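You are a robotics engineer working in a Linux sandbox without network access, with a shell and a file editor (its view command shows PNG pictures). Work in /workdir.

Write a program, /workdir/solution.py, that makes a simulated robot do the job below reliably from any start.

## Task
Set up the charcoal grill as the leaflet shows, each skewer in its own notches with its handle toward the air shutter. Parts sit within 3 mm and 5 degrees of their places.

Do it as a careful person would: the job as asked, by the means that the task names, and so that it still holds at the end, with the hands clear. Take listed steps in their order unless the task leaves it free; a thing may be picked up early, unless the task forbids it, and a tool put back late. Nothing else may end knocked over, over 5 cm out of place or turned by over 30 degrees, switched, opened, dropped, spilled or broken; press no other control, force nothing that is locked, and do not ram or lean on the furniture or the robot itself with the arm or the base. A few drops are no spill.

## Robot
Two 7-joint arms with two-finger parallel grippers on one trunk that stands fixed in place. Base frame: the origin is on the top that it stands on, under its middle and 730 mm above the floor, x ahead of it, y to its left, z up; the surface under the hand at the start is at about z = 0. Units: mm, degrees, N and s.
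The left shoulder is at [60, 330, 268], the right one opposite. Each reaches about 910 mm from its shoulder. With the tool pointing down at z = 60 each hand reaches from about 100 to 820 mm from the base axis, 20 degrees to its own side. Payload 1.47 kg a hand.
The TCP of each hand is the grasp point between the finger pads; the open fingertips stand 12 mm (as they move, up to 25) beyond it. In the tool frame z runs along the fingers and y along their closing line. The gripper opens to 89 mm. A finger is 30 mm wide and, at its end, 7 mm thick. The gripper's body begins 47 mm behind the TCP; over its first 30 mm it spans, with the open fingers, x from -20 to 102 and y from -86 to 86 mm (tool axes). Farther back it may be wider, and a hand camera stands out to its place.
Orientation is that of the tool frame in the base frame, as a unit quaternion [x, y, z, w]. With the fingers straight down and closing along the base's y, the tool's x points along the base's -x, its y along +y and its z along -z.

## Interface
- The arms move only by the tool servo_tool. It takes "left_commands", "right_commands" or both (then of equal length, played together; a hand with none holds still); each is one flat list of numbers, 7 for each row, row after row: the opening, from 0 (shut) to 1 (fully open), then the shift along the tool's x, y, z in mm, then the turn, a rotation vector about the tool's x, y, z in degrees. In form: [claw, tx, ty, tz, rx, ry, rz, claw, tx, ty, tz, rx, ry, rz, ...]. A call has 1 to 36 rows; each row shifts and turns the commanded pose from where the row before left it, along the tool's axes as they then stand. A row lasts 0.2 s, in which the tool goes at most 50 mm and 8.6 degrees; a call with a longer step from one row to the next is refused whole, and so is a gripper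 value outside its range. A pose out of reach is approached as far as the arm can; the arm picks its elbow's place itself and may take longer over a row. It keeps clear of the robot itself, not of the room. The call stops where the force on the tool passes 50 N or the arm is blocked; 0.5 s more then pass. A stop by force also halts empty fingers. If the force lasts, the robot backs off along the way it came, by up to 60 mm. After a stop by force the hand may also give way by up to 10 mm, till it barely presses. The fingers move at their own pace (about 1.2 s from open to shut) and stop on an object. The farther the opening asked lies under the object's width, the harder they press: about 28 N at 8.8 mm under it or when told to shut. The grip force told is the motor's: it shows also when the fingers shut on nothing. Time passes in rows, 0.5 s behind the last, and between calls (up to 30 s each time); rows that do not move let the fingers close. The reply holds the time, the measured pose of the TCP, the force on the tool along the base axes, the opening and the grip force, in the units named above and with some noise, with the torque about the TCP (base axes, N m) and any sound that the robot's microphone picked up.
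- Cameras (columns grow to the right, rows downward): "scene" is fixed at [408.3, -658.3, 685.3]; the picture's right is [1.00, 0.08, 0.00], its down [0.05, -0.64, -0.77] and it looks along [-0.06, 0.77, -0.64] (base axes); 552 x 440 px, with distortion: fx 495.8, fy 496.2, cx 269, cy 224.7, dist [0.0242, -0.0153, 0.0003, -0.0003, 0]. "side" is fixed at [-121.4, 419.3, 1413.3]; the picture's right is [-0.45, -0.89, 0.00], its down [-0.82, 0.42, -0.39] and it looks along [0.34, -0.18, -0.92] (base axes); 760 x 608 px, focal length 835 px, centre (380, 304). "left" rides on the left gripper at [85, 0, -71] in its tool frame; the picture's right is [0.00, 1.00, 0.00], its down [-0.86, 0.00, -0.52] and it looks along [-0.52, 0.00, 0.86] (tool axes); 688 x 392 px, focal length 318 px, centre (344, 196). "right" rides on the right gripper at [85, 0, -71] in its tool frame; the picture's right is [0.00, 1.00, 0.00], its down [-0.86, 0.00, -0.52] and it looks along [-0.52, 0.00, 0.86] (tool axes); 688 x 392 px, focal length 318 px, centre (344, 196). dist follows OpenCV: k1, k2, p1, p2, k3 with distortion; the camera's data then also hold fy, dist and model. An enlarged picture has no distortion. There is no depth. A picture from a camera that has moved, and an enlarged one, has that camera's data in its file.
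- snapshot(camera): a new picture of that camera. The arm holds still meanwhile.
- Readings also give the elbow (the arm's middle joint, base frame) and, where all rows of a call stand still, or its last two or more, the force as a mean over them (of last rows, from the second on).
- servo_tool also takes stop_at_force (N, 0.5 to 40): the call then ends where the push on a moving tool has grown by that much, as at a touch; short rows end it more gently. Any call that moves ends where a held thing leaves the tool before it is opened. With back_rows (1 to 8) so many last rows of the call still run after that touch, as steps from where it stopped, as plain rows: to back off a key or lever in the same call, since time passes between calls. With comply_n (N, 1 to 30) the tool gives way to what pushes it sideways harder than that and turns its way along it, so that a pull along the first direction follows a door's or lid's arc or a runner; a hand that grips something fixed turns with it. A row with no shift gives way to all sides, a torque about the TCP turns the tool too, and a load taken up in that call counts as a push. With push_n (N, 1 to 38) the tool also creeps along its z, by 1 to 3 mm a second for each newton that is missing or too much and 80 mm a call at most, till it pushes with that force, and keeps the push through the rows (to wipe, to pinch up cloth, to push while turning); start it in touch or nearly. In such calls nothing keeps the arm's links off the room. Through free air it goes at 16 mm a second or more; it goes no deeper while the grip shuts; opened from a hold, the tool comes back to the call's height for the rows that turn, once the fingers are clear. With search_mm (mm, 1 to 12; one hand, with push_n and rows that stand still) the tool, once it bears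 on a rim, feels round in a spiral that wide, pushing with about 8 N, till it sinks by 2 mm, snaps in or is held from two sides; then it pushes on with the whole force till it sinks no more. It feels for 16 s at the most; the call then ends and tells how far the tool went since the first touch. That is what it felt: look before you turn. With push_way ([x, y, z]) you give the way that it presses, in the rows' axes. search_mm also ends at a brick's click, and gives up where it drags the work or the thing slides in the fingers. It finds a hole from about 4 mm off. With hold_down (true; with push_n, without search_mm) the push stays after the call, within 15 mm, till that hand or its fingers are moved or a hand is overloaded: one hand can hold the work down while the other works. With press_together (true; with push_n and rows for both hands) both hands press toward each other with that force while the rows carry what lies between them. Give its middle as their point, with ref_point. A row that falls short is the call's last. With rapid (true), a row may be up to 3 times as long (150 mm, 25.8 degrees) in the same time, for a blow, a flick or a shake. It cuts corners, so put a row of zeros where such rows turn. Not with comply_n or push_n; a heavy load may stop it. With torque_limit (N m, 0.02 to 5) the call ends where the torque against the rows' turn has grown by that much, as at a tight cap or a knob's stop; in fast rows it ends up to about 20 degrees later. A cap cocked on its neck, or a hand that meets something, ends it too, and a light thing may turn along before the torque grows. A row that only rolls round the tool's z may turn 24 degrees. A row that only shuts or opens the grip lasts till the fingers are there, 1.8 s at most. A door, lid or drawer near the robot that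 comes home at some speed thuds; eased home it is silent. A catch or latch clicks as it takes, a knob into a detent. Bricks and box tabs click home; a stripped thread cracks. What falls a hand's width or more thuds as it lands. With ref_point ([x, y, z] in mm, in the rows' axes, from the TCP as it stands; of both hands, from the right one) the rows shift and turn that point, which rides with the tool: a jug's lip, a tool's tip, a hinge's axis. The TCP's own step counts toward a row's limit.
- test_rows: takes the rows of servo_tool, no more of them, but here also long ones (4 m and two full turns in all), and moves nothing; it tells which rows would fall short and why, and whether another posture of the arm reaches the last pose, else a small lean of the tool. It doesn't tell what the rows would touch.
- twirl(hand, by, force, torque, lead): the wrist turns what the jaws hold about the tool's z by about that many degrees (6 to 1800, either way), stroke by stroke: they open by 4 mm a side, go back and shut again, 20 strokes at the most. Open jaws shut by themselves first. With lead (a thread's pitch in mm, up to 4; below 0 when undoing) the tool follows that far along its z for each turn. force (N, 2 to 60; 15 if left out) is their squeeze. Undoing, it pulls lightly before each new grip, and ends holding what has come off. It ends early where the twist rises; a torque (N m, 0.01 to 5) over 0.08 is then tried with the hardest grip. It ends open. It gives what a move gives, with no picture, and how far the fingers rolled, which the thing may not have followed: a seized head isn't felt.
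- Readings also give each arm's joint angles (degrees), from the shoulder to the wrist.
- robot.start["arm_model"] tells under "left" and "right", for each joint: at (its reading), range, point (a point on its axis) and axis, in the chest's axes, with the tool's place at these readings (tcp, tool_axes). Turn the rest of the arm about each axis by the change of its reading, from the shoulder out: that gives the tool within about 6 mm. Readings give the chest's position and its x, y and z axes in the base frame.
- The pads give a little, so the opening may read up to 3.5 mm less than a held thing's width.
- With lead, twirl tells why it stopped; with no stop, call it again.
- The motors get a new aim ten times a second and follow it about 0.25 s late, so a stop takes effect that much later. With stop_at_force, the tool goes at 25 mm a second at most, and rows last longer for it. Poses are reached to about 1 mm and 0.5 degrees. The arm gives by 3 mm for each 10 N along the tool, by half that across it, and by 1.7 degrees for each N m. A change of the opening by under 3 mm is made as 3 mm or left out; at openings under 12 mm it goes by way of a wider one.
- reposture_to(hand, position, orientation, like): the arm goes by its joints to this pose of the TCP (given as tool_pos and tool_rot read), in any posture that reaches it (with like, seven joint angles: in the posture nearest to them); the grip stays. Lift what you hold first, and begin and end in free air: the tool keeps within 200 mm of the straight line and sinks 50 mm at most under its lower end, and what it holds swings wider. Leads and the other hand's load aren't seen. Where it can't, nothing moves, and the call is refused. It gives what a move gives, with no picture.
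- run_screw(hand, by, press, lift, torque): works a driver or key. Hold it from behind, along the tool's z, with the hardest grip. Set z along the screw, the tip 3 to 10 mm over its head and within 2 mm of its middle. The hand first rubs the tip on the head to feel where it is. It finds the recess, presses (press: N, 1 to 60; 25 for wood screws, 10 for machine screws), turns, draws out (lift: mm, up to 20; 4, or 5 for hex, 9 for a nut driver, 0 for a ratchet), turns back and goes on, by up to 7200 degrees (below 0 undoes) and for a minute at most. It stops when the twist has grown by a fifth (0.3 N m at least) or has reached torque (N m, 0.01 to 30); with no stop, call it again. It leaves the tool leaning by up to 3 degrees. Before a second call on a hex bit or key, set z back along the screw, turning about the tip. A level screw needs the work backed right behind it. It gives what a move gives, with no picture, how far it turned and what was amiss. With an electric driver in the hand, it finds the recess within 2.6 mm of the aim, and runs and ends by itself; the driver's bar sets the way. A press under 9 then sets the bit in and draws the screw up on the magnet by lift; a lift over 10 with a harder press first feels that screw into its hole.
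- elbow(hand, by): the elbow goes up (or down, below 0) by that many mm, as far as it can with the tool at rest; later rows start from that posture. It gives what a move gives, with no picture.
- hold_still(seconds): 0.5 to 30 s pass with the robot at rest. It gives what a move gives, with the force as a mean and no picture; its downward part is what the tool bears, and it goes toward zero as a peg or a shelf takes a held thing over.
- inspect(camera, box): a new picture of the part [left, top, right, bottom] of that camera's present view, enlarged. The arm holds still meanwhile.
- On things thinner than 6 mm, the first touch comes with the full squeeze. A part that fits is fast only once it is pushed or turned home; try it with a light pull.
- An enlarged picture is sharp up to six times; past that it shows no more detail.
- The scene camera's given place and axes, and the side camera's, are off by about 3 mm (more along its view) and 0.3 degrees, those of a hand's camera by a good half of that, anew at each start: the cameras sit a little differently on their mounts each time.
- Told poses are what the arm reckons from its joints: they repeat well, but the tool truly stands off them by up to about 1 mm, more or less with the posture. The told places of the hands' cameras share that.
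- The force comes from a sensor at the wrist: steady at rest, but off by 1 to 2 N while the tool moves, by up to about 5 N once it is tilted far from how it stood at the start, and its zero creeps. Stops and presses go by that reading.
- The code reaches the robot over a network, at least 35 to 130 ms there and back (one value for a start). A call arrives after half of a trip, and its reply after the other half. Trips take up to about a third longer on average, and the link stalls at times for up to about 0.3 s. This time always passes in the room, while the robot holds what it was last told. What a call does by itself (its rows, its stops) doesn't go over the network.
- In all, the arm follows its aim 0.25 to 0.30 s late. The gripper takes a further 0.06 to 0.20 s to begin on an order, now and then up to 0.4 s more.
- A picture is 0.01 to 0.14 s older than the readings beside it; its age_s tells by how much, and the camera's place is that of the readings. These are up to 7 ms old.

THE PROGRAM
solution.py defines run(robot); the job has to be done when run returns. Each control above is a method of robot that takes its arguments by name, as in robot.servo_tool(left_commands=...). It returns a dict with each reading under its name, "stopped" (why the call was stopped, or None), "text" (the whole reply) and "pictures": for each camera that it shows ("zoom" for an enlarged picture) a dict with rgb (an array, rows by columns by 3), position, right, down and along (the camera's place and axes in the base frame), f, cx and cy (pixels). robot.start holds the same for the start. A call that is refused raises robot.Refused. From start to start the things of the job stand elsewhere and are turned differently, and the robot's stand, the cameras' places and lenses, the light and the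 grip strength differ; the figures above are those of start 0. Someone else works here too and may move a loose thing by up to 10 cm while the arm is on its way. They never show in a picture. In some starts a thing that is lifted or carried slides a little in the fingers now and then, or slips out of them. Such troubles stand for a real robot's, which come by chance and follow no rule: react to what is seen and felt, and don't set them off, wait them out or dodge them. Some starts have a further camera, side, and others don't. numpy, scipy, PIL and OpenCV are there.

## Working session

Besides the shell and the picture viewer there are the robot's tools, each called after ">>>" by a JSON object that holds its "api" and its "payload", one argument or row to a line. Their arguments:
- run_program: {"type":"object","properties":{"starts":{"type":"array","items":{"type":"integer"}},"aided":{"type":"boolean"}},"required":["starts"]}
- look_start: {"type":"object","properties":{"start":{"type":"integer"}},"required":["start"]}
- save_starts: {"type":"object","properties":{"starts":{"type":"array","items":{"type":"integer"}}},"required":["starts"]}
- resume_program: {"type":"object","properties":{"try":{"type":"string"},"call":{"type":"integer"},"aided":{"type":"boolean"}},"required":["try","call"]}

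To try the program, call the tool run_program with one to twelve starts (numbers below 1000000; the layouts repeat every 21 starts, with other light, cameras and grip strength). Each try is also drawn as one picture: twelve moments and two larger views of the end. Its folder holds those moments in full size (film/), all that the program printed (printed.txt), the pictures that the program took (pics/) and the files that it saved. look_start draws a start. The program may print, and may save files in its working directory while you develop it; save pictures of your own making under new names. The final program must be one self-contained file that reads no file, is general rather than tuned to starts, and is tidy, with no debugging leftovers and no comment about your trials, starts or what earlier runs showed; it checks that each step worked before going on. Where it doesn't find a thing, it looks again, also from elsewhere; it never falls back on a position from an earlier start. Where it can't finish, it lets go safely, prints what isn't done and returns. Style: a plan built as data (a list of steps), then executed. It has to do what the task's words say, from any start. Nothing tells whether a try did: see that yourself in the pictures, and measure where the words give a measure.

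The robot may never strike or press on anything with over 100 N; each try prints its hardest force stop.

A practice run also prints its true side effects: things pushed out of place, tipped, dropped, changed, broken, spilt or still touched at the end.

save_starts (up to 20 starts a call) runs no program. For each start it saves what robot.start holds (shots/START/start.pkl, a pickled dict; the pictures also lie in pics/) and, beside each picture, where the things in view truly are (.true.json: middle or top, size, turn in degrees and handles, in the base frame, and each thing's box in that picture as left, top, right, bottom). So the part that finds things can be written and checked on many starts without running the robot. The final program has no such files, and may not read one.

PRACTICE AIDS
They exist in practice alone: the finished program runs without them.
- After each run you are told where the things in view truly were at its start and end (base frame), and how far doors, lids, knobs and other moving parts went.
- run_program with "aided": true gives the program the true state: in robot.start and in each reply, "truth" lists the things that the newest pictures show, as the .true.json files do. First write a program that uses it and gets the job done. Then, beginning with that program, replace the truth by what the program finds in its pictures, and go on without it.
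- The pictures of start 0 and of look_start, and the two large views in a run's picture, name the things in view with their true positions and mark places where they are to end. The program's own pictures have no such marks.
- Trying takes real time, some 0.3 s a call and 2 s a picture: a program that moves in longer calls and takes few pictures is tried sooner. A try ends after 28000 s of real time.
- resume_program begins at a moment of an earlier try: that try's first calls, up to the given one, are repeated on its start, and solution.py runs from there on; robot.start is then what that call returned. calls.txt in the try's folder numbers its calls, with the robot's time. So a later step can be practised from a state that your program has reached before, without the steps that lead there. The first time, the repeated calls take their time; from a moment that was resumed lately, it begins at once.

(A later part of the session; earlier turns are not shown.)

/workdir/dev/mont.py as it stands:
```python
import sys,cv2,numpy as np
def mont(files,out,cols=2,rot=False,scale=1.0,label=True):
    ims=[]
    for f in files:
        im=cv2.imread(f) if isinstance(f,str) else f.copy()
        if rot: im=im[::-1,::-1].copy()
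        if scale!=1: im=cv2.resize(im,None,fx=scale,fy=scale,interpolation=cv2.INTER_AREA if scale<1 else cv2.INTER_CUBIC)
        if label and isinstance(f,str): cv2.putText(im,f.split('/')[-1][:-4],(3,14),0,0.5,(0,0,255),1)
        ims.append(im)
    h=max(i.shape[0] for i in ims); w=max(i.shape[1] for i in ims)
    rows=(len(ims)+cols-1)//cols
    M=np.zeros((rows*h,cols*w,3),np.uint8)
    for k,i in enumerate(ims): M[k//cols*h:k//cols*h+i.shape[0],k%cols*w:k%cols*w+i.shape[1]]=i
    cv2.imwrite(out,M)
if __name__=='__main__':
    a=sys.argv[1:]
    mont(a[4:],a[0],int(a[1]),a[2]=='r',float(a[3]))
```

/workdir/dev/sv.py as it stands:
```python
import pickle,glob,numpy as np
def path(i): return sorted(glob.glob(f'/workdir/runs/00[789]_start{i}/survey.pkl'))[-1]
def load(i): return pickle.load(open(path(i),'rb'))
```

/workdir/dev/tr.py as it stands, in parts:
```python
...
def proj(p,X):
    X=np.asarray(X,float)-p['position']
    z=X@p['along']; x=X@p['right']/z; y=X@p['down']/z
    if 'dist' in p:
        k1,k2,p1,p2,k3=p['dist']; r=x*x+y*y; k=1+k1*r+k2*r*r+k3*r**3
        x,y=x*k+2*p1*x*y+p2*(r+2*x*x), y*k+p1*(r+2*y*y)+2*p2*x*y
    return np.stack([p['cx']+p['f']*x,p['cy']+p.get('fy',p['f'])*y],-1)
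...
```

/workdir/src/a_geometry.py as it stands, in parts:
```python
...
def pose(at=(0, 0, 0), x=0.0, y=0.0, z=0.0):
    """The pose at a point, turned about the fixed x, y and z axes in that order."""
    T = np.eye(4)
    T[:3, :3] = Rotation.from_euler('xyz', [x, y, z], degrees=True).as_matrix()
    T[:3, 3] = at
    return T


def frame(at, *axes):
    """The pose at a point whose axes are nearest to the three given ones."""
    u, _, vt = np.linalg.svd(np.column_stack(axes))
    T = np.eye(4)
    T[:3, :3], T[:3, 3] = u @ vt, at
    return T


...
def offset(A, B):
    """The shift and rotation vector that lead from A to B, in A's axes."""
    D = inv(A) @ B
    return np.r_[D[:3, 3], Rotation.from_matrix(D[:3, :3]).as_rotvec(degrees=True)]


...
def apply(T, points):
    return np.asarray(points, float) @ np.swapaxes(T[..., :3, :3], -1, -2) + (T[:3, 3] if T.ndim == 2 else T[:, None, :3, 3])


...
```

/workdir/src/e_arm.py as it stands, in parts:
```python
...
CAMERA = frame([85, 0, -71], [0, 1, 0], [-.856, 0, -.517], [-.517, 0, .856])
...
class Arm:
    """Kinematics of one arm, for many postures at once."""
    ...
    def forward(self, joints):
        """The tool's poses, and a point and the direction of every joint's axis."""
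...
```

View /workdir/v/m.png

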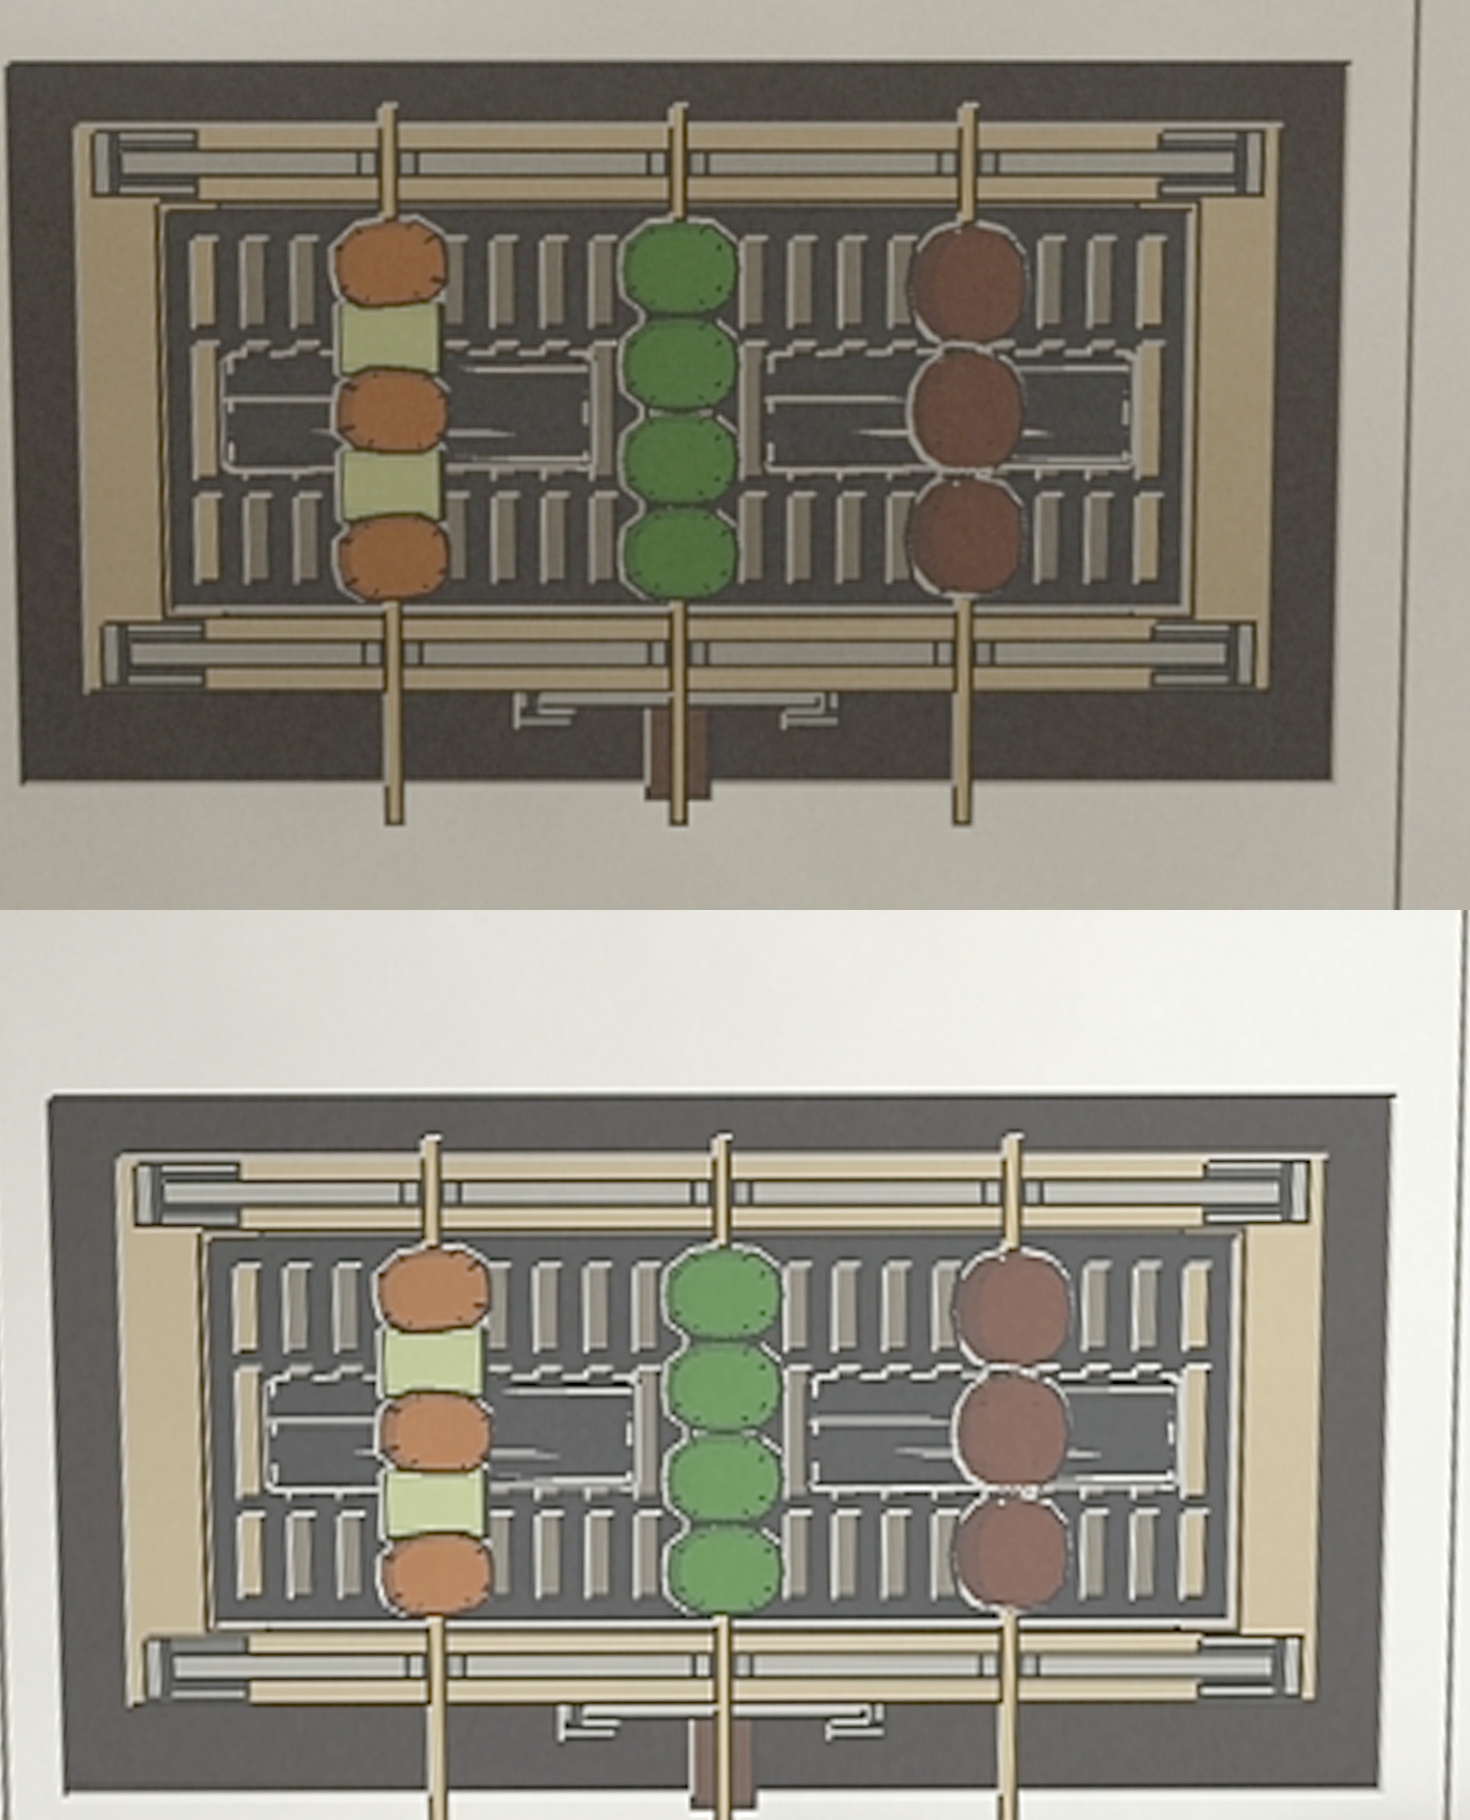

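```bash
cd /workdir; cat > /tmp/b.py <<'E'
import cv2,numpy as np
im=cv2.imread('v/m.png')[:910]
s=6
src=np.float32([(7,65),(1347,63),(23,782),(1332,780)]); dst=np.float32([(-150,82),(150,82),(-150,-90),(150,-90)])
to=lambda p:(p*[1,-1]+[155,90])*s
H=cv2.getPerspectiveTransform(src,to(dst).astype(np.float32))
o=cv2.warpPerspective(im,H,(310*s,200*s),flags=cv2.INTER_CUBIC); ov=o.copy()
for x in range(-150,151,10): u=int((x+155)*s); cv2.line(ov,(u,0),(u,1200),(0,0,255) if x%50==0 else (255,255,0),1)
for y in range(-100,90,10): v=int((90-y)*s); cv2.line(ov,(0,v),(1900,v),(0,0,255) if y%50==0 else (255,255,0),1)
cv2.imwrite('v/m2.png',cv2.addWeighted(o,.7,ov,.3,0))
f=lambda *p:(cv2.perspectiveTransform(np.float32([[p]]),H)[0,0]/s-[155,90])*[1,-1]
np.set_printoptions(precision=1,suppress=True)
for n,p in dict(c1=(226,410),c2=(592,410),c3=(766,410),c4=(1134,410),ct=(800,352),cb=(800,470),tip=(679,105),hand=(679,825),f0=(679,220),f1=(679,600),r0=(800,151),r1=(800,176),r2=(800,642),r3=(800,667),w0=(800,124),w1=(800,202),w2=(800,616),w3=(800,689),re=(121,163),re2=(1235,163),b0=(198,135),b1=(93,135),k0=(648,799),k1=(711,799),sh0=(537,692),sh1=(823,706),g0=(516,727),g1=(575,716),s1=(389,163),s2=(967,163),n0=(648,163),n1=(663,163),gr=(168,400),gr2=(1186,400),wi=(158,400),wo=(80,400)).items(): print(n,f(*p),end='; ')
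E
python3 /tmp/b.py
```

```text
c1 [-102.2    0.2]; c2 [-19.3   0. ]; c3 [20.1 -0. ]; c4 [103.4  -0.2]; ct [27.7 13.8]; cb [ 27.8 -14.4]; tip [ 0.4 72.4]; hand [   0.3 -100.8]; f0 [ 0.4 45.3]; f1 [  0.4 -45.8]; r0 [27.6 61.5]; r1 [27.6 55.6]; r2 [ 28.  -56.1]; r3 [ 28.  -62.2]; w0 [27.6 67.9]; w1 [27.6 49.5]; w2 [ 27.9 -49.7]; w3 [ 28.  -67.5]; re [-124.9   58.9]; re2 [125.3  58.5]; b0 [-107.5   65.5]; b1 [-131.1   65.5]; k0 [ -6.8 -94.4]; k1 [  7.7 -94.4]; sh0 [-32.1 -68.2]; sh1 [ 33.3 -71.7]; g0 [-36.9 -76.7]; g1 [-23.4 -74. ]; s1 [-64.7  58.8]; s2 [65.1 58.6]; n0 [-6.5 58.7]; n1 [-3.2 58.7]; gr [-115.3    2.6]; gr2 [115.2   2.2]; wi [-117.5    2.6]; wo [-135.2    2.6]; 
```

View /workdir/v/m2.png

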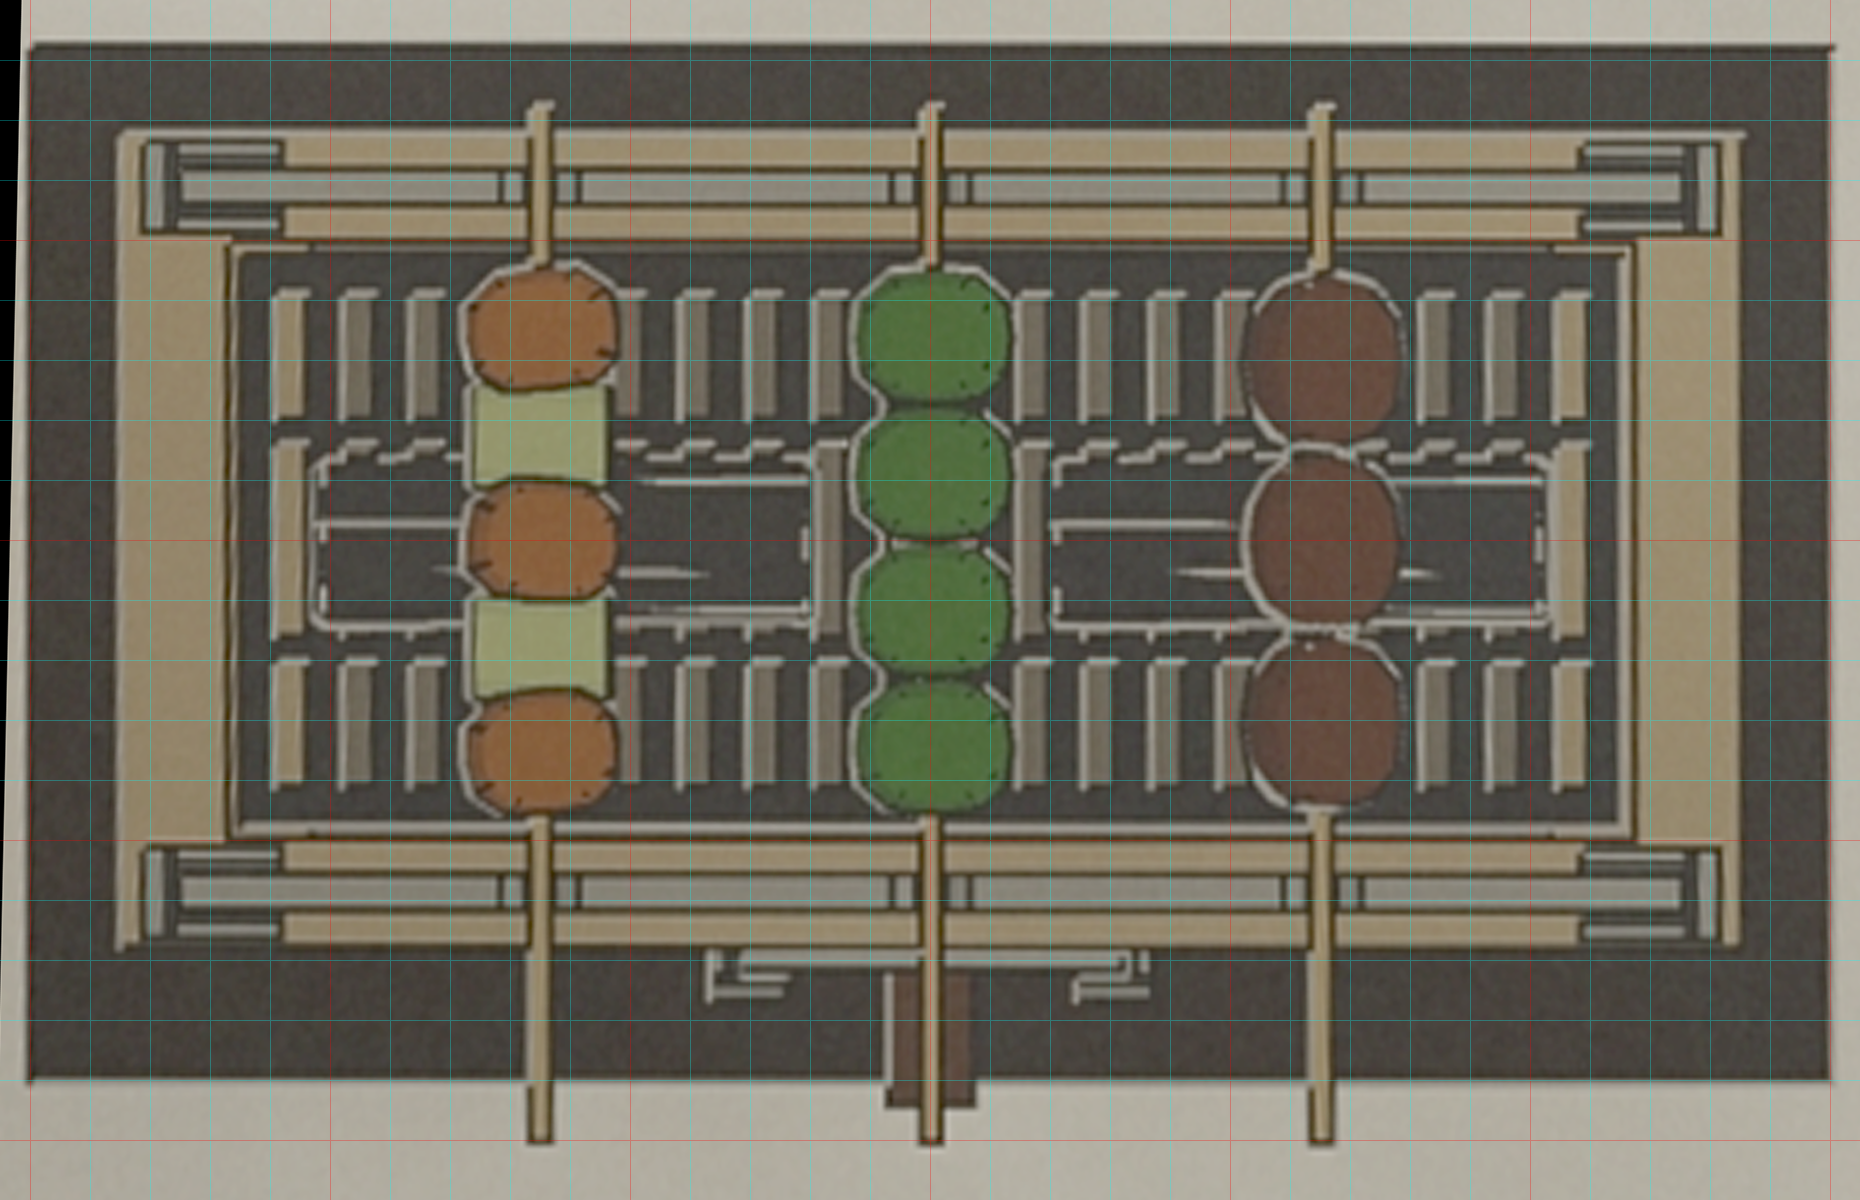

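```bash
cd /workdir; cat > /tmp/a.py <<'E'
import sys; sys.path.insert(0,'dev')
exec(open('src/a_geometry.py').read()); exec(open('src/e_arm.py').read())
from sv import *
from mont import mont
np.set_printoptions(precision=2,suppress=True,linewidth=200)
ims=[]
for i,tags in ((15,('front_zoom',)),(12,('front_zoom','iron fire grate','notched rail','air shutter','charcoal stick','chicken skewer','pepper skewer','meatball skewer'))):
    d=load(i); seen=set()
    for e in d['log']:
        if e['tag'] in tags and (e['tag'] not in seen):
            seen.add(e['tag']); im=e['shot']['rgb'][:,:,::-1].copy()
            if 'zoom' not in e['tag']: im=cv2.resize(im[98-30:294-30,172:516],None,fx=2,fy=2,interpolation=cv2.INTER_CUBIC) if e['tag']!='notched rail' and 'grate' not in e['tag'] else im
            ims.append((255*(im/255.)**0.7).astype(np.uint8))
mont(ims,'v/m.png',3,False,0.9)
for i in (0,1,2,3):
    d=load(i)
    for h in ('left','right'):
        o=[]
        for e in d['log']:
            if e['hand']==h:
                p=e['shot']; o.append(offset(e['tool']@CAMERA,frame(p['position'],p['right'],p['down'],p['along'])) if 'zoom' not in e['tag'] else np.full(6,np.nan))
        print(i,h,np.nanmean(o,0),np.nanstd(o,0))
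print({k:v for k,v in d['log'][0]['shot'].items() if k!='rgb'}, d['log'][0]['keys'])
E
python3 /tmp/a.py
```

```text
0 left [-0.22  0.15 -0.7   0.    0.01  0.01] [0.25 0.27 0.23 0.06 0.05 0.04]
0 right [ 0.4   0.23  0.01  0.   -0.03  0.  ] [1.02 0.72 0.33 0.05 0.06 0.04]
1 left [-0.1  -0.07 -0.46  0.01 -0.01  0.01] [0.27 0.3  0.17 0.04 0.05 0.03]
1 right [-0.25  0.34  0.07  0.    0.    0.01] [0.59 0.58 0.23 0.05 0.05 0.04]
2 left [ 0.03 -0.63 -0.75  0.01 -0.04  0.05] [0.26 0.43 0.13 0.1  0.09 0.03]
2 right [-0.74 -0.27 -0.23  0.07 -0.04  0.03] [0.68 0.77 0.29 0.07 0.09 0.06]
3 left [ 0.06 -0.25 -0.67 -0.01 -0.   -0.  ] [0.2  0.34 0.17 0.06 0.04 0.06]
3 right [-0.55 -0.16 -0.15  0.    0.02 -0.01] [0.65 0.64 0.31 0.04 0.04 0.03]
{'position': array([380.6, -59.8, 540.4]), 'right': array([-0., -1.,  0.]), 'down': array([-1.,  0.,  0.]), 'along': array([-0., -0., -1.]), 'f': 317.7, 'cx': 344.0, 'cy': 196.0, 'age_s': 0.012} ['stopped', 'text', 'taken', 'truth', 'pictures']
```

View /workdir/v/m.png

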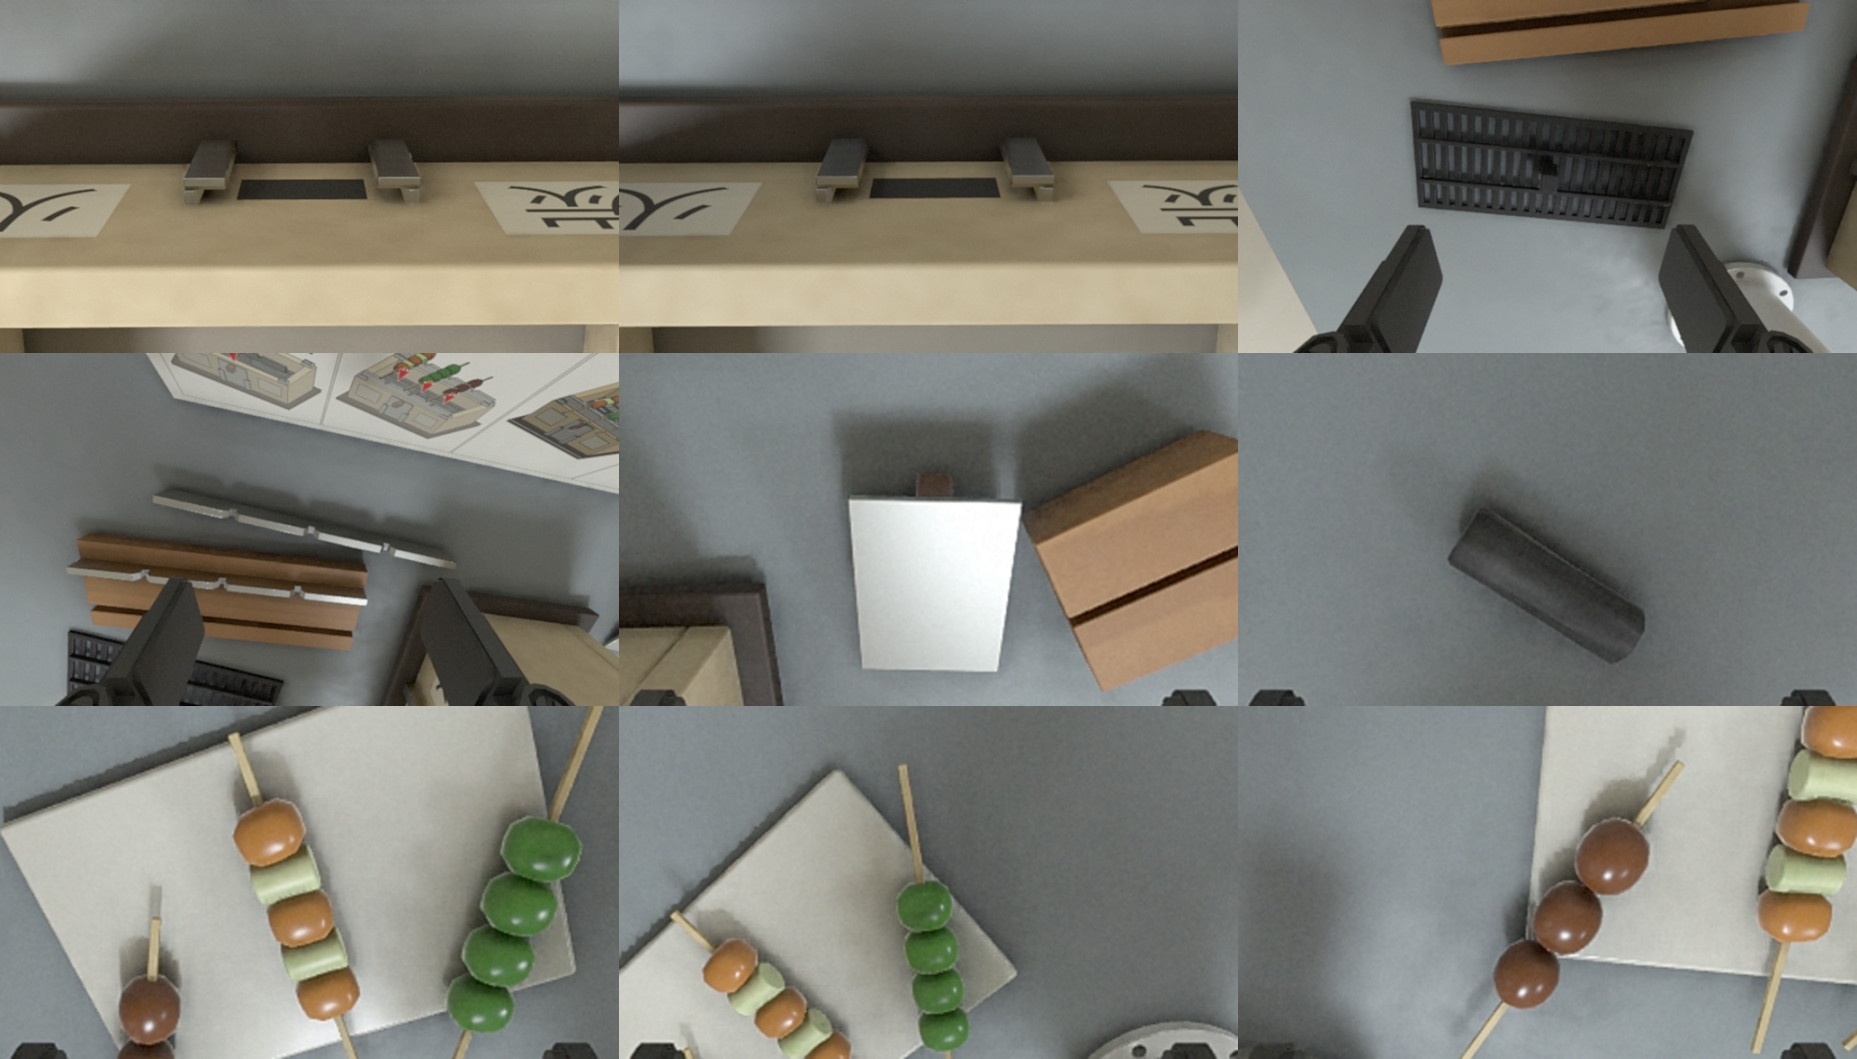

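```bash
cd /workdir; cat > /tmp/a.py <<'E'
import sys; sys.path.insert(0,'dev')
exec(open('src/a_geometry.py').read()); exec(open('src/e_arm.py').read())
from sv import *
np.set_printoptions(precision=2,suppress=True,linewidth=200)
for i in (0,):
    d=load(i)
    for h in ('left','right'):
        A=Arm(d['start']['arm_model'][h],np.array(d['start']['chest position']))
        for e in d['log']:
            if e['hand']==h and 'zoom' not in e['tag']:
                p=e['shot']; C=frame(p['position'],p['right'],p['down'],p['along'])
                T=C@inv(CAMERA)
                print(h[0],e['tag'][:8],e['tool'][:3,3].round(),'base',T[:3,3]-e['tool'][:3,3],'tool',offset(e['tool'],T), 'fk',A.forward(e['joints'][h])[0][0][:3,3]-e['tool'][:3,3])
    print(p['position'],p['right'].tolist())
    for h in ('left','right'):
        p=d['start']['pictures'][h]; print(np.array(p['position'])-d['start'][h+'_tool_pos'])
E
python3 /tmp/a.py; head -c 1500 runs/007_start0/calls.txt
```

```text
l overview [344. -60. 435.] base [-0.09  0.3   0.99] tool [ 0.43 -0.3  -0.9   0.01  0.    0.01] fk [-0.3  -0.26 -0.4 ]
l overview [344. 250. 435.] base [0.12 0.46 0.99] tool [ 0.61 -0.46 -0.79  0.04  0.01  0.05] fk [-0.07 -0.11 -0.22]
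l overview [304. 560. 436.] base [-0.25  0.26  0.78] tool [ 0.19 -0.26 -0.8   0.05 -0.08 -0.05] fk [ 0.11 -0.05 -0.11]
l grill [312. 146. 295.] base [-0.42  0.17  0.71] tool [ 0.66  0.29 -0.43  0.02 -0.   -0.05] fk [ 0.3   0.05 -0.15]
l grill [285.  81. 261.] base [-0.3   0.42  0.53] tool [-0.45  0.23 -0.53 -0.08 -0.06 -0.01] fk [-0.43 -0.1  -0.36]
l grill [242. 136. 275.] base [-0.01  0.34  0.75] tool [ 0.36 -0.35 -0.65 -0.03  0.04  0.04] fk [-0.07  0.2  -0.27]
l grill [289. 188. 261.] base [-0.56  0.59  0.63] tool [ 0.47 -0.66 -0.63  0.    0.09  0.05] fk [-0.02  0.06 -0.06]
l front [194. 146. 230.] base [-0.31  0.32  0.89] tool [ 0.55  0.28 -0.78 -0.13 -0.03 -0.06] fk [-0.23 -0.16  0.09]
l iron fir [284. 523. 154.] base [-0.39  0.02  0.72] tool [-0.27  0.02 -0.77  0.   -0.07 -0.05] fk [-0.05  0.09  0.42]
l iron fir [266. 542. 154.] base [-0.51  0.27  0.52] tool [ 0.38 -0.49 -0.47 -0.05  0.11  0.01] fk [-0.07 -0.13 -0.05]
l notched  [418. 458. 154.] base [-0.29  0.23  0.53] tool [-0.11 -0.31 -0.56 -0.02 -0.03  0.07] fk [-0.01 -0.15 -0.07]
l notched  [466. 458. 154.] base [-0.31  0.4   0.84] tool [-0.04 -0.48 -0.85  0.02  0.04 -0.  ] fk [ 0.38 -0.06  0.76]
r overview [345. 100. 436.] base [ 0.06 -1.37  0.05] tool [ 0.08  1.37 -0.01 -0.04  0.07  0.01] fk [-0.17  0.01  0.12]
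r overview [ 345. -171.  435.] base [-0.   -1.03 -0.1 ] tool [-0.06  1.03  0.08  0.03 -0.    0.03] fk [-0.03  0.13  0.15]
r overview [ 304. -480.  435.] base [-0.34 -1.05  0.45] tool [-0.07  1.05 -0.57  0.01  0.01  0.06] fk [-0.13 -0.37 -0.19]
r grill [279. 130. 298.] base [-0.11 -1.51  0.34] tool [ 1.46  0.49  0.15  0.04 -0.04  0.06] fk [0.3  0.02 0.36]
r grill [327. 158. 260.] base [-0.14 -1.3   0.04] tool [-0.67  1.12 -0.03  0.16 -0.02 -0.  ] fk [ 0.79 -0.05  0.75]
r grill [287. 100. 275.] base [-0.57 -1.17  0.2 ] tool [-0.74 -0.85 -0.67  0.01  0.07 -0.01] fk [-0.03 -0.07  0.25]
r grill [224. 130. 260.] base [-0.75 -1.31 -0.13] tool [ 0.86 -1.24  0.13 -0.08  0.02  0.06] fk [-0.08 -0.28 -0.54]
r front [194. 145. 230.] base [-0.44 -1.26  0.27] tool [ 0.35 -1.3  -0.19 -0.08 -0.   -0.03] fk [ 0.39 -0.18 -0.14]
r air shut [ 603. -113.  154.] base [-0.18 -1.62  0.05] tool [ 0.61  1.5   0.19  0.05 -0.12 -0.02] fk [ 0.46 -0.13  0.04]
r air shut [ 618. -103.  154.] base [-0.06 -0.95 -0.33] tool [-0.95  0.26  0.19  0.08  0.04 -0.02] fk [ 0.28  0.27 -0.34]
r charcoal [573.  83. 154.] base [-0.42 -0.88 -0.07] tool [-0.88  0.42 -0.07  0.01  0.01  0.01] fk [-0.36  0.38  0.03]
r chicken  [164. -62. 154.] base [-0.12 -1.34  0.27] tool [-0.56  1.2  -0.36  0.09  0.02  0.1 ] fk [ 0.09 -0.24 -0.08]
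r chicken  [138. -53. 154.] base [-0.4  -1.21  0.13] tool [-0.79 -0.98 -0.26  0.01  0.06  0.05] fk [-0.09 -0.23 -0.02]
r pepper s [ 240. -199.  154.] base [-0.3  -1.25  0.04] tool [-0.05  1.29 -0.05  0.13 -0.06  0.01] fk [-0.04 -0.2  -0.2 ]
r pepper s [ 224. -179.  154.] base [-0.32 -0.83 -0.09] tool [-0.84 -0.31 -0.05 -0.03 -0.03 -0.02] fk [-0.26  0.37 -0.19]
r meatball [475.  61. 154.] base [-0.02 -1.13  0.04] tool [ 0.09  1.13 -0.03  0.06  0.01 -0.01] fk [-0.05  0.87  0.14]
r meatball [457.  79. 154.] base [-0.36 -1.3   0.1 ] tool [-1.23 -0.47 -0.3   0.04  0.05  0.03] fk [-0.42  0.67  0.17]
[450.3 150.4 237.9] [0.9967, 0.0817, -0.0]
[-85.6  -0.1  71.8]
[-85.4  -1.3  71. ]
1 1.8 s reposture_to
2 3.6 s reposture_to
3 5.3 s reposture_to
4 8.2 s reposture_to
5 11.0 s reposture_to
6 12.6 s hold_still
7 12.7 s snapshot
8 14.6 s reposture_to
9 16.1 s hold_still
10 16.2 s snapshot
11 18.1 s reposture_to
12 19.7 s reposture_to
13 21.3 s hold_still
14 21.4 s snapshot
15 23.2 s reposture_to
16 24.8 s reposture_to
17 26.3 s hold_still
18 26.4 s snapshot
19 29.5 s reposture_to
20 31.1 s hold_still
21 31.2 s snapshot
22 34.1 s reposture_to
23 35.7 s hold_still
24 35.9 s snapshot
25 37.4 s reposture_to
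26 39.0 s hold_still
27 39.1 s snapshot
28 42.4 s reposture_to
29 45.6 s reposture_to
30 47.2 s hold_still
31 47.3 s snapshot
32 47.4 s inspect
33 49.1 s reposture_to
34 50.9 s reposture_to
35 52.5 s hold_still
36 52.5 s snapshot
37 55.6 s reposture_to
38 57.2 s hold_still
39 57.3 s snapshot
40 59.3 s reposture_to
41 60.9 s hold_still
42 60.9 s snapshot
43 62.7 s reposture_to
44 64.3 s hold_still
45 64.4 s snapshot
46 67.2 s reposture_to
47 69.8 s reposture_to
48 71.7 s reposture_to
49 74.2 s reposture_to
50 75.8 s hold_still
51 75.9 s snapshot
52 77.6 s reposture_to
53 79.2 s hold_still
54 79.3 s snapshot
55 81.0 s reposture_to
56 83.5 s reposture_to
57 85.1 s hold_still
58 85.1 s snapshot
59 88.0 s reposture_to
60 90.9 s reposture_to
61 92.5 s hold_still
62 92.5 s snapshot
63 95.5 s reposture_to
64 97.0 s hold_still
65 97.1 s snapshot
66 100.1 s reposture_to
67 101.6 s hold_still
68 101.7 s snapshot
69 103.4 s reposture_to
70 105.0 s hold_still
71 105.0 s sn
```

```bash
cd /workdir; cat > /tmp/a.py <<'E'
import sys; sys.path.insert(0,'dev')
exec(open('src/a_geometry.py').read()); exec(open('src/e_arm.py').read())
from sv import *
from mont import mont
np.set_printoptions(precision=2,suppress=True,linewidth=200)
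ims=[]
for i in range(8):
    d=load(i)
    for h in ('left','right'):
        es=[e for e in d['log'] if e['hand']==h and 'zoom' not in e['tag']]
        m=np.mean([e['shot']['rgb'].astype(float) for e in es],0)
        o=[(frame(e['shot']['position'],e['shot']['right'],e['shot']['down'],e['shot']['along'])@inv(CAMERA))[:3,3]-e['tool'][:3,3] for e in es]
        print(i,h,np.mean(o,0),np.std(o,0),es[0]['opening'])
        if i<4:
            a=np.hstack([m[240:300,160:240],m[240:300,448:528]])[:,:,::-1]
            a=cv2.resize((255*(a/255)**.6).astype(np.uint8),None,fx=5,fy=5,interpolation=cv2.INTER_CUBIC)
            for x in range(0,800,50): cv2.line(a,(x,0),(x,300),(255,255,0),1)
            for x in range(0,300,50): cv2.line(a,(0,x),(800,x),(255,255,0),1)
            ims.append(a)
mont(ims,'v/m.png',2,False,1)
E
python3 /tmp/a.py
```

```text
0 left [-0.28  0.32  0.74] [0.19 0.14 0.16] 88.8
0 right [-0.26 -1.21  0.07] [0.21 0.2  0.19] 88.8
1 left [0.09 0.34 0.46] [0.26 0.14 0.14] 88.7
1 right [-0.9  -0.25  0.03] [0.12 0.15 0.15] 88.7
2 left [0.67 0.32 0.64] [0.42 0.33 0.23] 88.8
2 right [-0.49  1.41  0.07] [0.22 0.14 0.12] 88.8
3 left [0.39 0.1  0.66] [0.25 0.14 0.17] 88.8
3 right [-0.55  0.89  0.09] [0.21 0.11 0.17] 88.8
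4 left [ 0.3  -0.26  0.91] [0.15 0.19 0.19] 89.0
4 right [0.99 1.37 0.23] [0.19 0.14 0.14] 89.0
5 left [ 0.34 -0.16  1.01] [0.14 0.19 0.17] 89.0
5 right [0.18 1.61 0.24] [0.17 0.17 0.18] 89.0
6 left [ 0.16 -0.24  0.73] [0.14 0.13 0.14] 88.8
6 right [1.15 1.01 0.12] [0.24 0.17 0.17] 88.8
7 left [0.12 0.29 0.99] [0.25 0.16 0.14] 88.7
7 right [-1.61 -0.28  0.22] [0.2  0.19 0.14] 88.7
```

View /workdir/v/m.png

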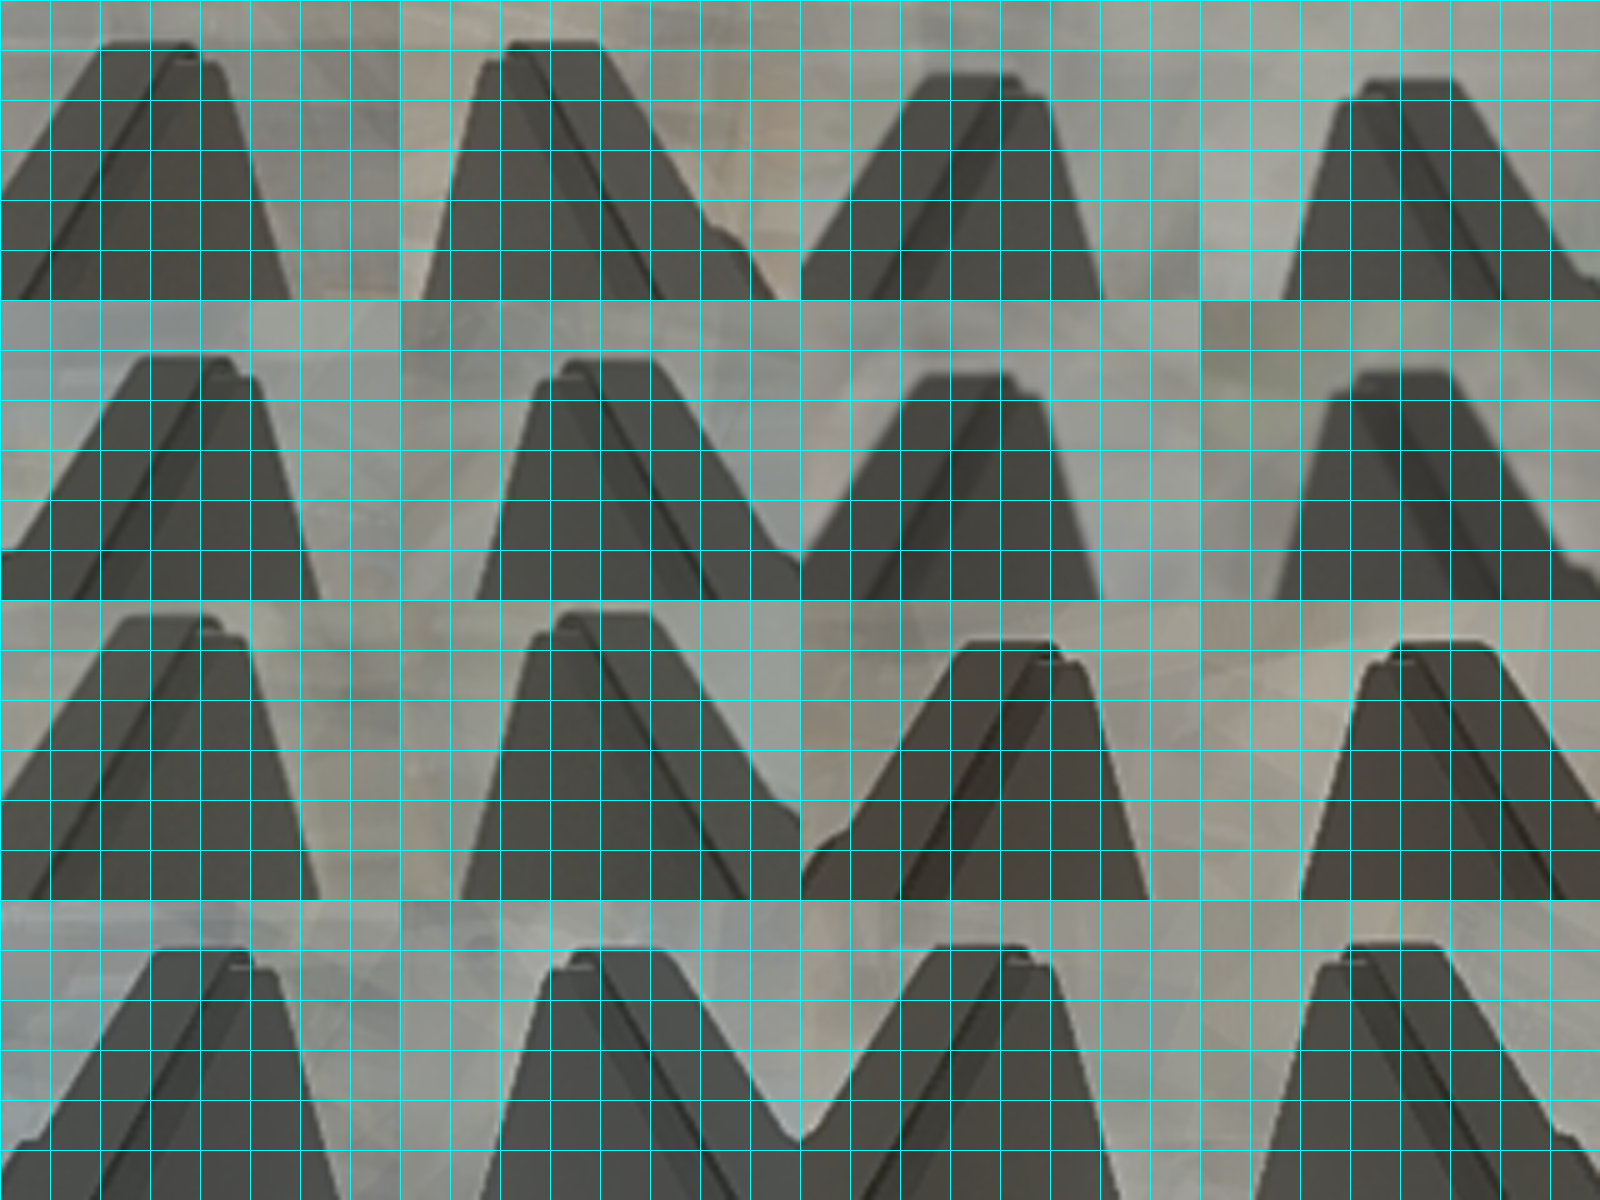

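```bash
cd /workdir; cat > /tmp/a.py <<'E'
import sys; sys.path.insert(0,'dev')
exec(open('src/a_geometry.py').read()); exec(open('src/e_arm.py').read())
from sv import *
import tr
np.set_printoptions(precision=2,suppress=True,linewidth=200)
S={}
def feat(c): 
    l=np.log(c+4.); return np.stack([l.mean(-1),l[...,0]-l[...,1],l[...,1]-l[...,2]],-1)
pts={'clay table grill':[('clay',[[x,4+y,49] for x in (-80,0,80) for y in (-58,58)]),('base',[[143,0,-50],[-143,0,-50]]),('floor',[[0,0,-31]])],
'iron fire grate':[('grate',[[x,y,-8] for x in (-60,60) for y in (-18,18,-30,30)])],'charcoal stick':[('coal',[[x,0,10] for x in (-25,0,25)])],
'notched rail':[('rail',[[x,0,12] for x in (-100,-30,30,100)])],'air shutter':[('shutter',[[0,0,12]])],
'chicken skewer':[('chicken',[[0,14+y,5] for y in (-35,0,35)]),('leek',[[0,14+y,5] for y in (-17.5,17.5)]),('stick',[[0,-60,0]])],'pepper skewer':[('pepper',[[0,14+y,5] for y in (-34,-11,11,34)])],'meatball skewer':[('meat',[[0,14+y,5] for y in (-30,0,30)])],
'shutter stand':[('wood',[[x,y,20] for x in (-20,20) for y in (-20,20)])],'rail holder':[('wood',[[x,0,8] for x in (-80,0,80)])],'skewer plate':[('plate',[[x,y,4] for x in (-90,90) for y in (-60,60)])]}
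for i in range(21):
    d=load(i)
    for h in ('left','right'):
        es=[e for e in d['log'] if e['hand']==h and 'zoom' not in e['tag']]
        tabs=[]
        for e in es:
            p=e['shot']; g=np.stack(np.meshgrid(np.arange(100,700,10),np.arange(-400,700,10),[0]),-1).reshape(-1,3)
            uv=tr.proj(p,g); ok=(uv[:,0]>0)&(uv[:,0]<687)&(uv[:,1]>0)&(uv[:,1]<245)&((g-p['position'])@p['along']>0)
            f=feat(p['rgb'][uv[ok,1].astype(int),uv[ok,0].astype(int)].astype(float)); tabs.append(np.median(f,0))
            e['fing']=feat(p['rgb'][310:330,200:215].astype(float)).mean((0,1))
        tab=np.median([t for t,e in zip(tabs,es) if e['tag']=='overview'],0)
        if i<6: print(i,h,tab,'finger',es[0]['fing']-tab,'L',np.array([t[0] for t in tabs])[:14]-tab[0])
        S.setdefault('table_abs',[]).append(tab)
        for e in es:
            p=e['shot']
            for t in e['truth'] or []:
                for n,P in pts.get(t['name'],[]):
                    X=apply(pose(t['centre'],z=t['yaw']),P); uv=tr.proj(p,X); ok=(uv[:,0]>0)&(uv[:,0]<687)&(uv[:,1]>0)&(uv[:,1]<245)&((X-p['position'])@p['along']>0)
                    if n=='stick' and e['tag']=='overview': continue
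                    S.setdefault(n,[]).extend(feat(p['rgb'][uv[ok,1].astype(int),uv[ok,0].astype(int)].astype(float))-tab)
for n,v in S.items(): print(n,len(v),*np.percentile(v,[5,25,50,75,95],axis=0).T)
E
python3 /tmp/a.py
```

```text
0 left [ 4.55 -0.01  0.05] finger [-0.72  0.05  0.06] L [ 0.    0.13 -0.03  0.22 -0.07 -0.07  0.2   0.19 -0.21 -0.12 -0.03 -0.05]
0 right [ 4.6  -0.03  0.03] finger [-0.79  0.09  0.09] L [ 0.03  0.   -0.2  -0.05 -0.18 -0.12  0.02  0.07  0.    0.04 -0.04  0.18 -0.05  0.05]
1 left [ 4.59 -0.05  0.03] finger [-0.94  0.07  0.08] L [-0.01  0.03  0.    0.04  0.02 -0.08 -0.03  0.15  0.04  0.11  0.07 -0.15 -0.25]
1 right [ 4.56 -0.04  0.02] finger [-0.9   0.09  0.09] L [ 0.    0.01 -0.14 -0.37 -0.21 -0.06  0.1  -0.04 -0.29  0.08  0.06  0.04  0.05 -0.02]
2 left [ 4.61 -0.05  0.05] finger [-0.83  0.06  0.07] L [ 0.    0.04 -0.14  0.22 -0.03 -0.08 -0.12  0.2   0.02 -0.21 -0.07 -0.26 -0.05]
2 right [4.57 0.01 0.07] finger [-0.97  0.09  0.09] L [ 0.   -0.02  0.02 -0.29 -0.36  0.07 -0.18 -0.27 -0.13  0.18  0.32  0.05  0.06 -0.05]
3 left [ 4.56 -0.07  0.  ] finger [-0.82  0.05  0.04] L [ 0.13  0.   -0.09  0.04 -0.08 -0.15  0.02  0.2   0.21 -0.08 -0.19 -0.11 -0.02]
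3 right [ 4.6  -0.03  0.05] finger [-1.02  0.07  0.07] L [-0.03  0.08  0.   -0.26 -0.26  0.11  0.23  0.03  0.18  0.11 -0.19 -0.41  0.43  0.18]
4 left [ 4.69 -0.04  0.02] finger [-0.83  0.07  0.07] L [ 0.    0.04 -0.07  0.05 -0.03 -0.12 -0.1  -0.23 -0.01 -0.17 -0.32 -0.19 -0.05]
4 right [ 4.74 -0.01  0.03] finger [-0.9   0.08  0.08] L [ 0.    0.   -0.11 -0.12 -0.3  -0.06 -0.27 -0.11 -0.09  0.   -0.03  0.05 -0.06 -0.  ]
5 left [ 4.44 -0.07  0.  ] finger [-0.92  0.06  0.08] L [ 0.01  0.   -0.14  0.15 -0.06 -0.13  0.09  0.09  0.19 -0.36 -0.28  0.03 -0.13]
5 right [ 4.62 -0.05  0.01] finger [-0.9   0.08  0.09] L [ 0.    0.03 -0.04 -0.35 -0.23 -0.08  0.07 -0.04 -0.26 -0.06  0.01  0.13  0.06  0.18]
table_abs 42 [4.47 4.53 4.58 4.62 4.71] [-0.07 -0.05 -0.04 -0.02  0.  ] [0.   0.02 0.03 0.05 0.07]
clay 1026 [0.1  0.35 0.44 0.52 0.62] [0.11 0.13 0.14 0.14 0.17] [0.18 0.21 0.22 0.24 0.28]
base 378 [-1.55 -0.83 -0.5  -0.01  0.43] [0.11 0.14 0.18 0.22 0.25] [0.06 0.21 0.27 0.37 0.44]
floor 199 [-0.86 -0.7  -0.56 -0.    0.27] [0.08 0.11 0.16 0.19 0.21] [0.08 0.11 0.27 0.3  0.34]
grate 681 [-2.71 -1.76 -1.26 -0.91 -0.12] [-0.1  -0.02  0.02  0.05  0.12] [-0.11 -0.06 -0.02  0.03  0.13]
shutter 199 [-0.15 -0.01  0.1   0.33  0.89] [0.02 0.04 0.06 0.08 0.09] [-0.01  0.03  0.09  0.11  0.14]
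rail 1124 [-0.54 -0.14 -0.02  0.1   0.43] [0.   0.05 0.07 0.09 0.14] [-0.01  0.07  0.1   0.12  0.18]
coal 1060 [-0.9  -0.73 -0.61 -0.49 -0.29] [0.   0.03 0.04 0.05 0.08] [-0.06 -0.03 -0.01  0.    0.04]
chicken 439 [-0.45 -0.26 -0.15 -0.06  0.09] [0.46 0.51 0.52 0.54 0.56] [0.56 0.7  0.74 0.78 0.83]
leek 282 [0.   0.25 0.39 0.53 0.72] [-0.05 -0.02 -0.    0.01  0.05] [0.22 0.28 0.31 0.34 0.39]
pepper 472 [-0.71 -0.52 -0.43 -0.32 -0.01] [-0.58 -0.54 -0.52 -0.48 -0.38] [0.51 0.83 0.91 0.96 1.02]
meat 488 [-0.84 -0.69 -0.59 -0.47 -0.12] [0.28 0.5  0.54 0.57 0.61] [0.14 0.35 0.42 0.47 0.54]
wood 801 [-0.46 -0.14 -0.04  0.03  0.14] [0.34 0.37 0.39 0.4  0.42] [0.33 0.41 0.43 0.46 0.5 ]
stick 79 [-0.23  0.07  0.24  0.44  0.69] [-0.    0.07  0.13  0.16  0.18] [-0.02  0.1   0.23  0.3   0.37]
plate 435 [-0.45  0.46  0.6   0.7   0.82] [0.02 0.05 0.06 0.06 0.32] [0.01 0.04 0.05 0.07 0.3 ]
numpy/_core/fromnumeric.py:3860: RuntimeWarning: Mean of empty slice.
  return _methods._mean(a, axis=axis, dtype=dtype,
numpy/_core/_methods.py:136: RuntimeWarning: invalid value encountered in divide
  ret = um.true_divide(
```

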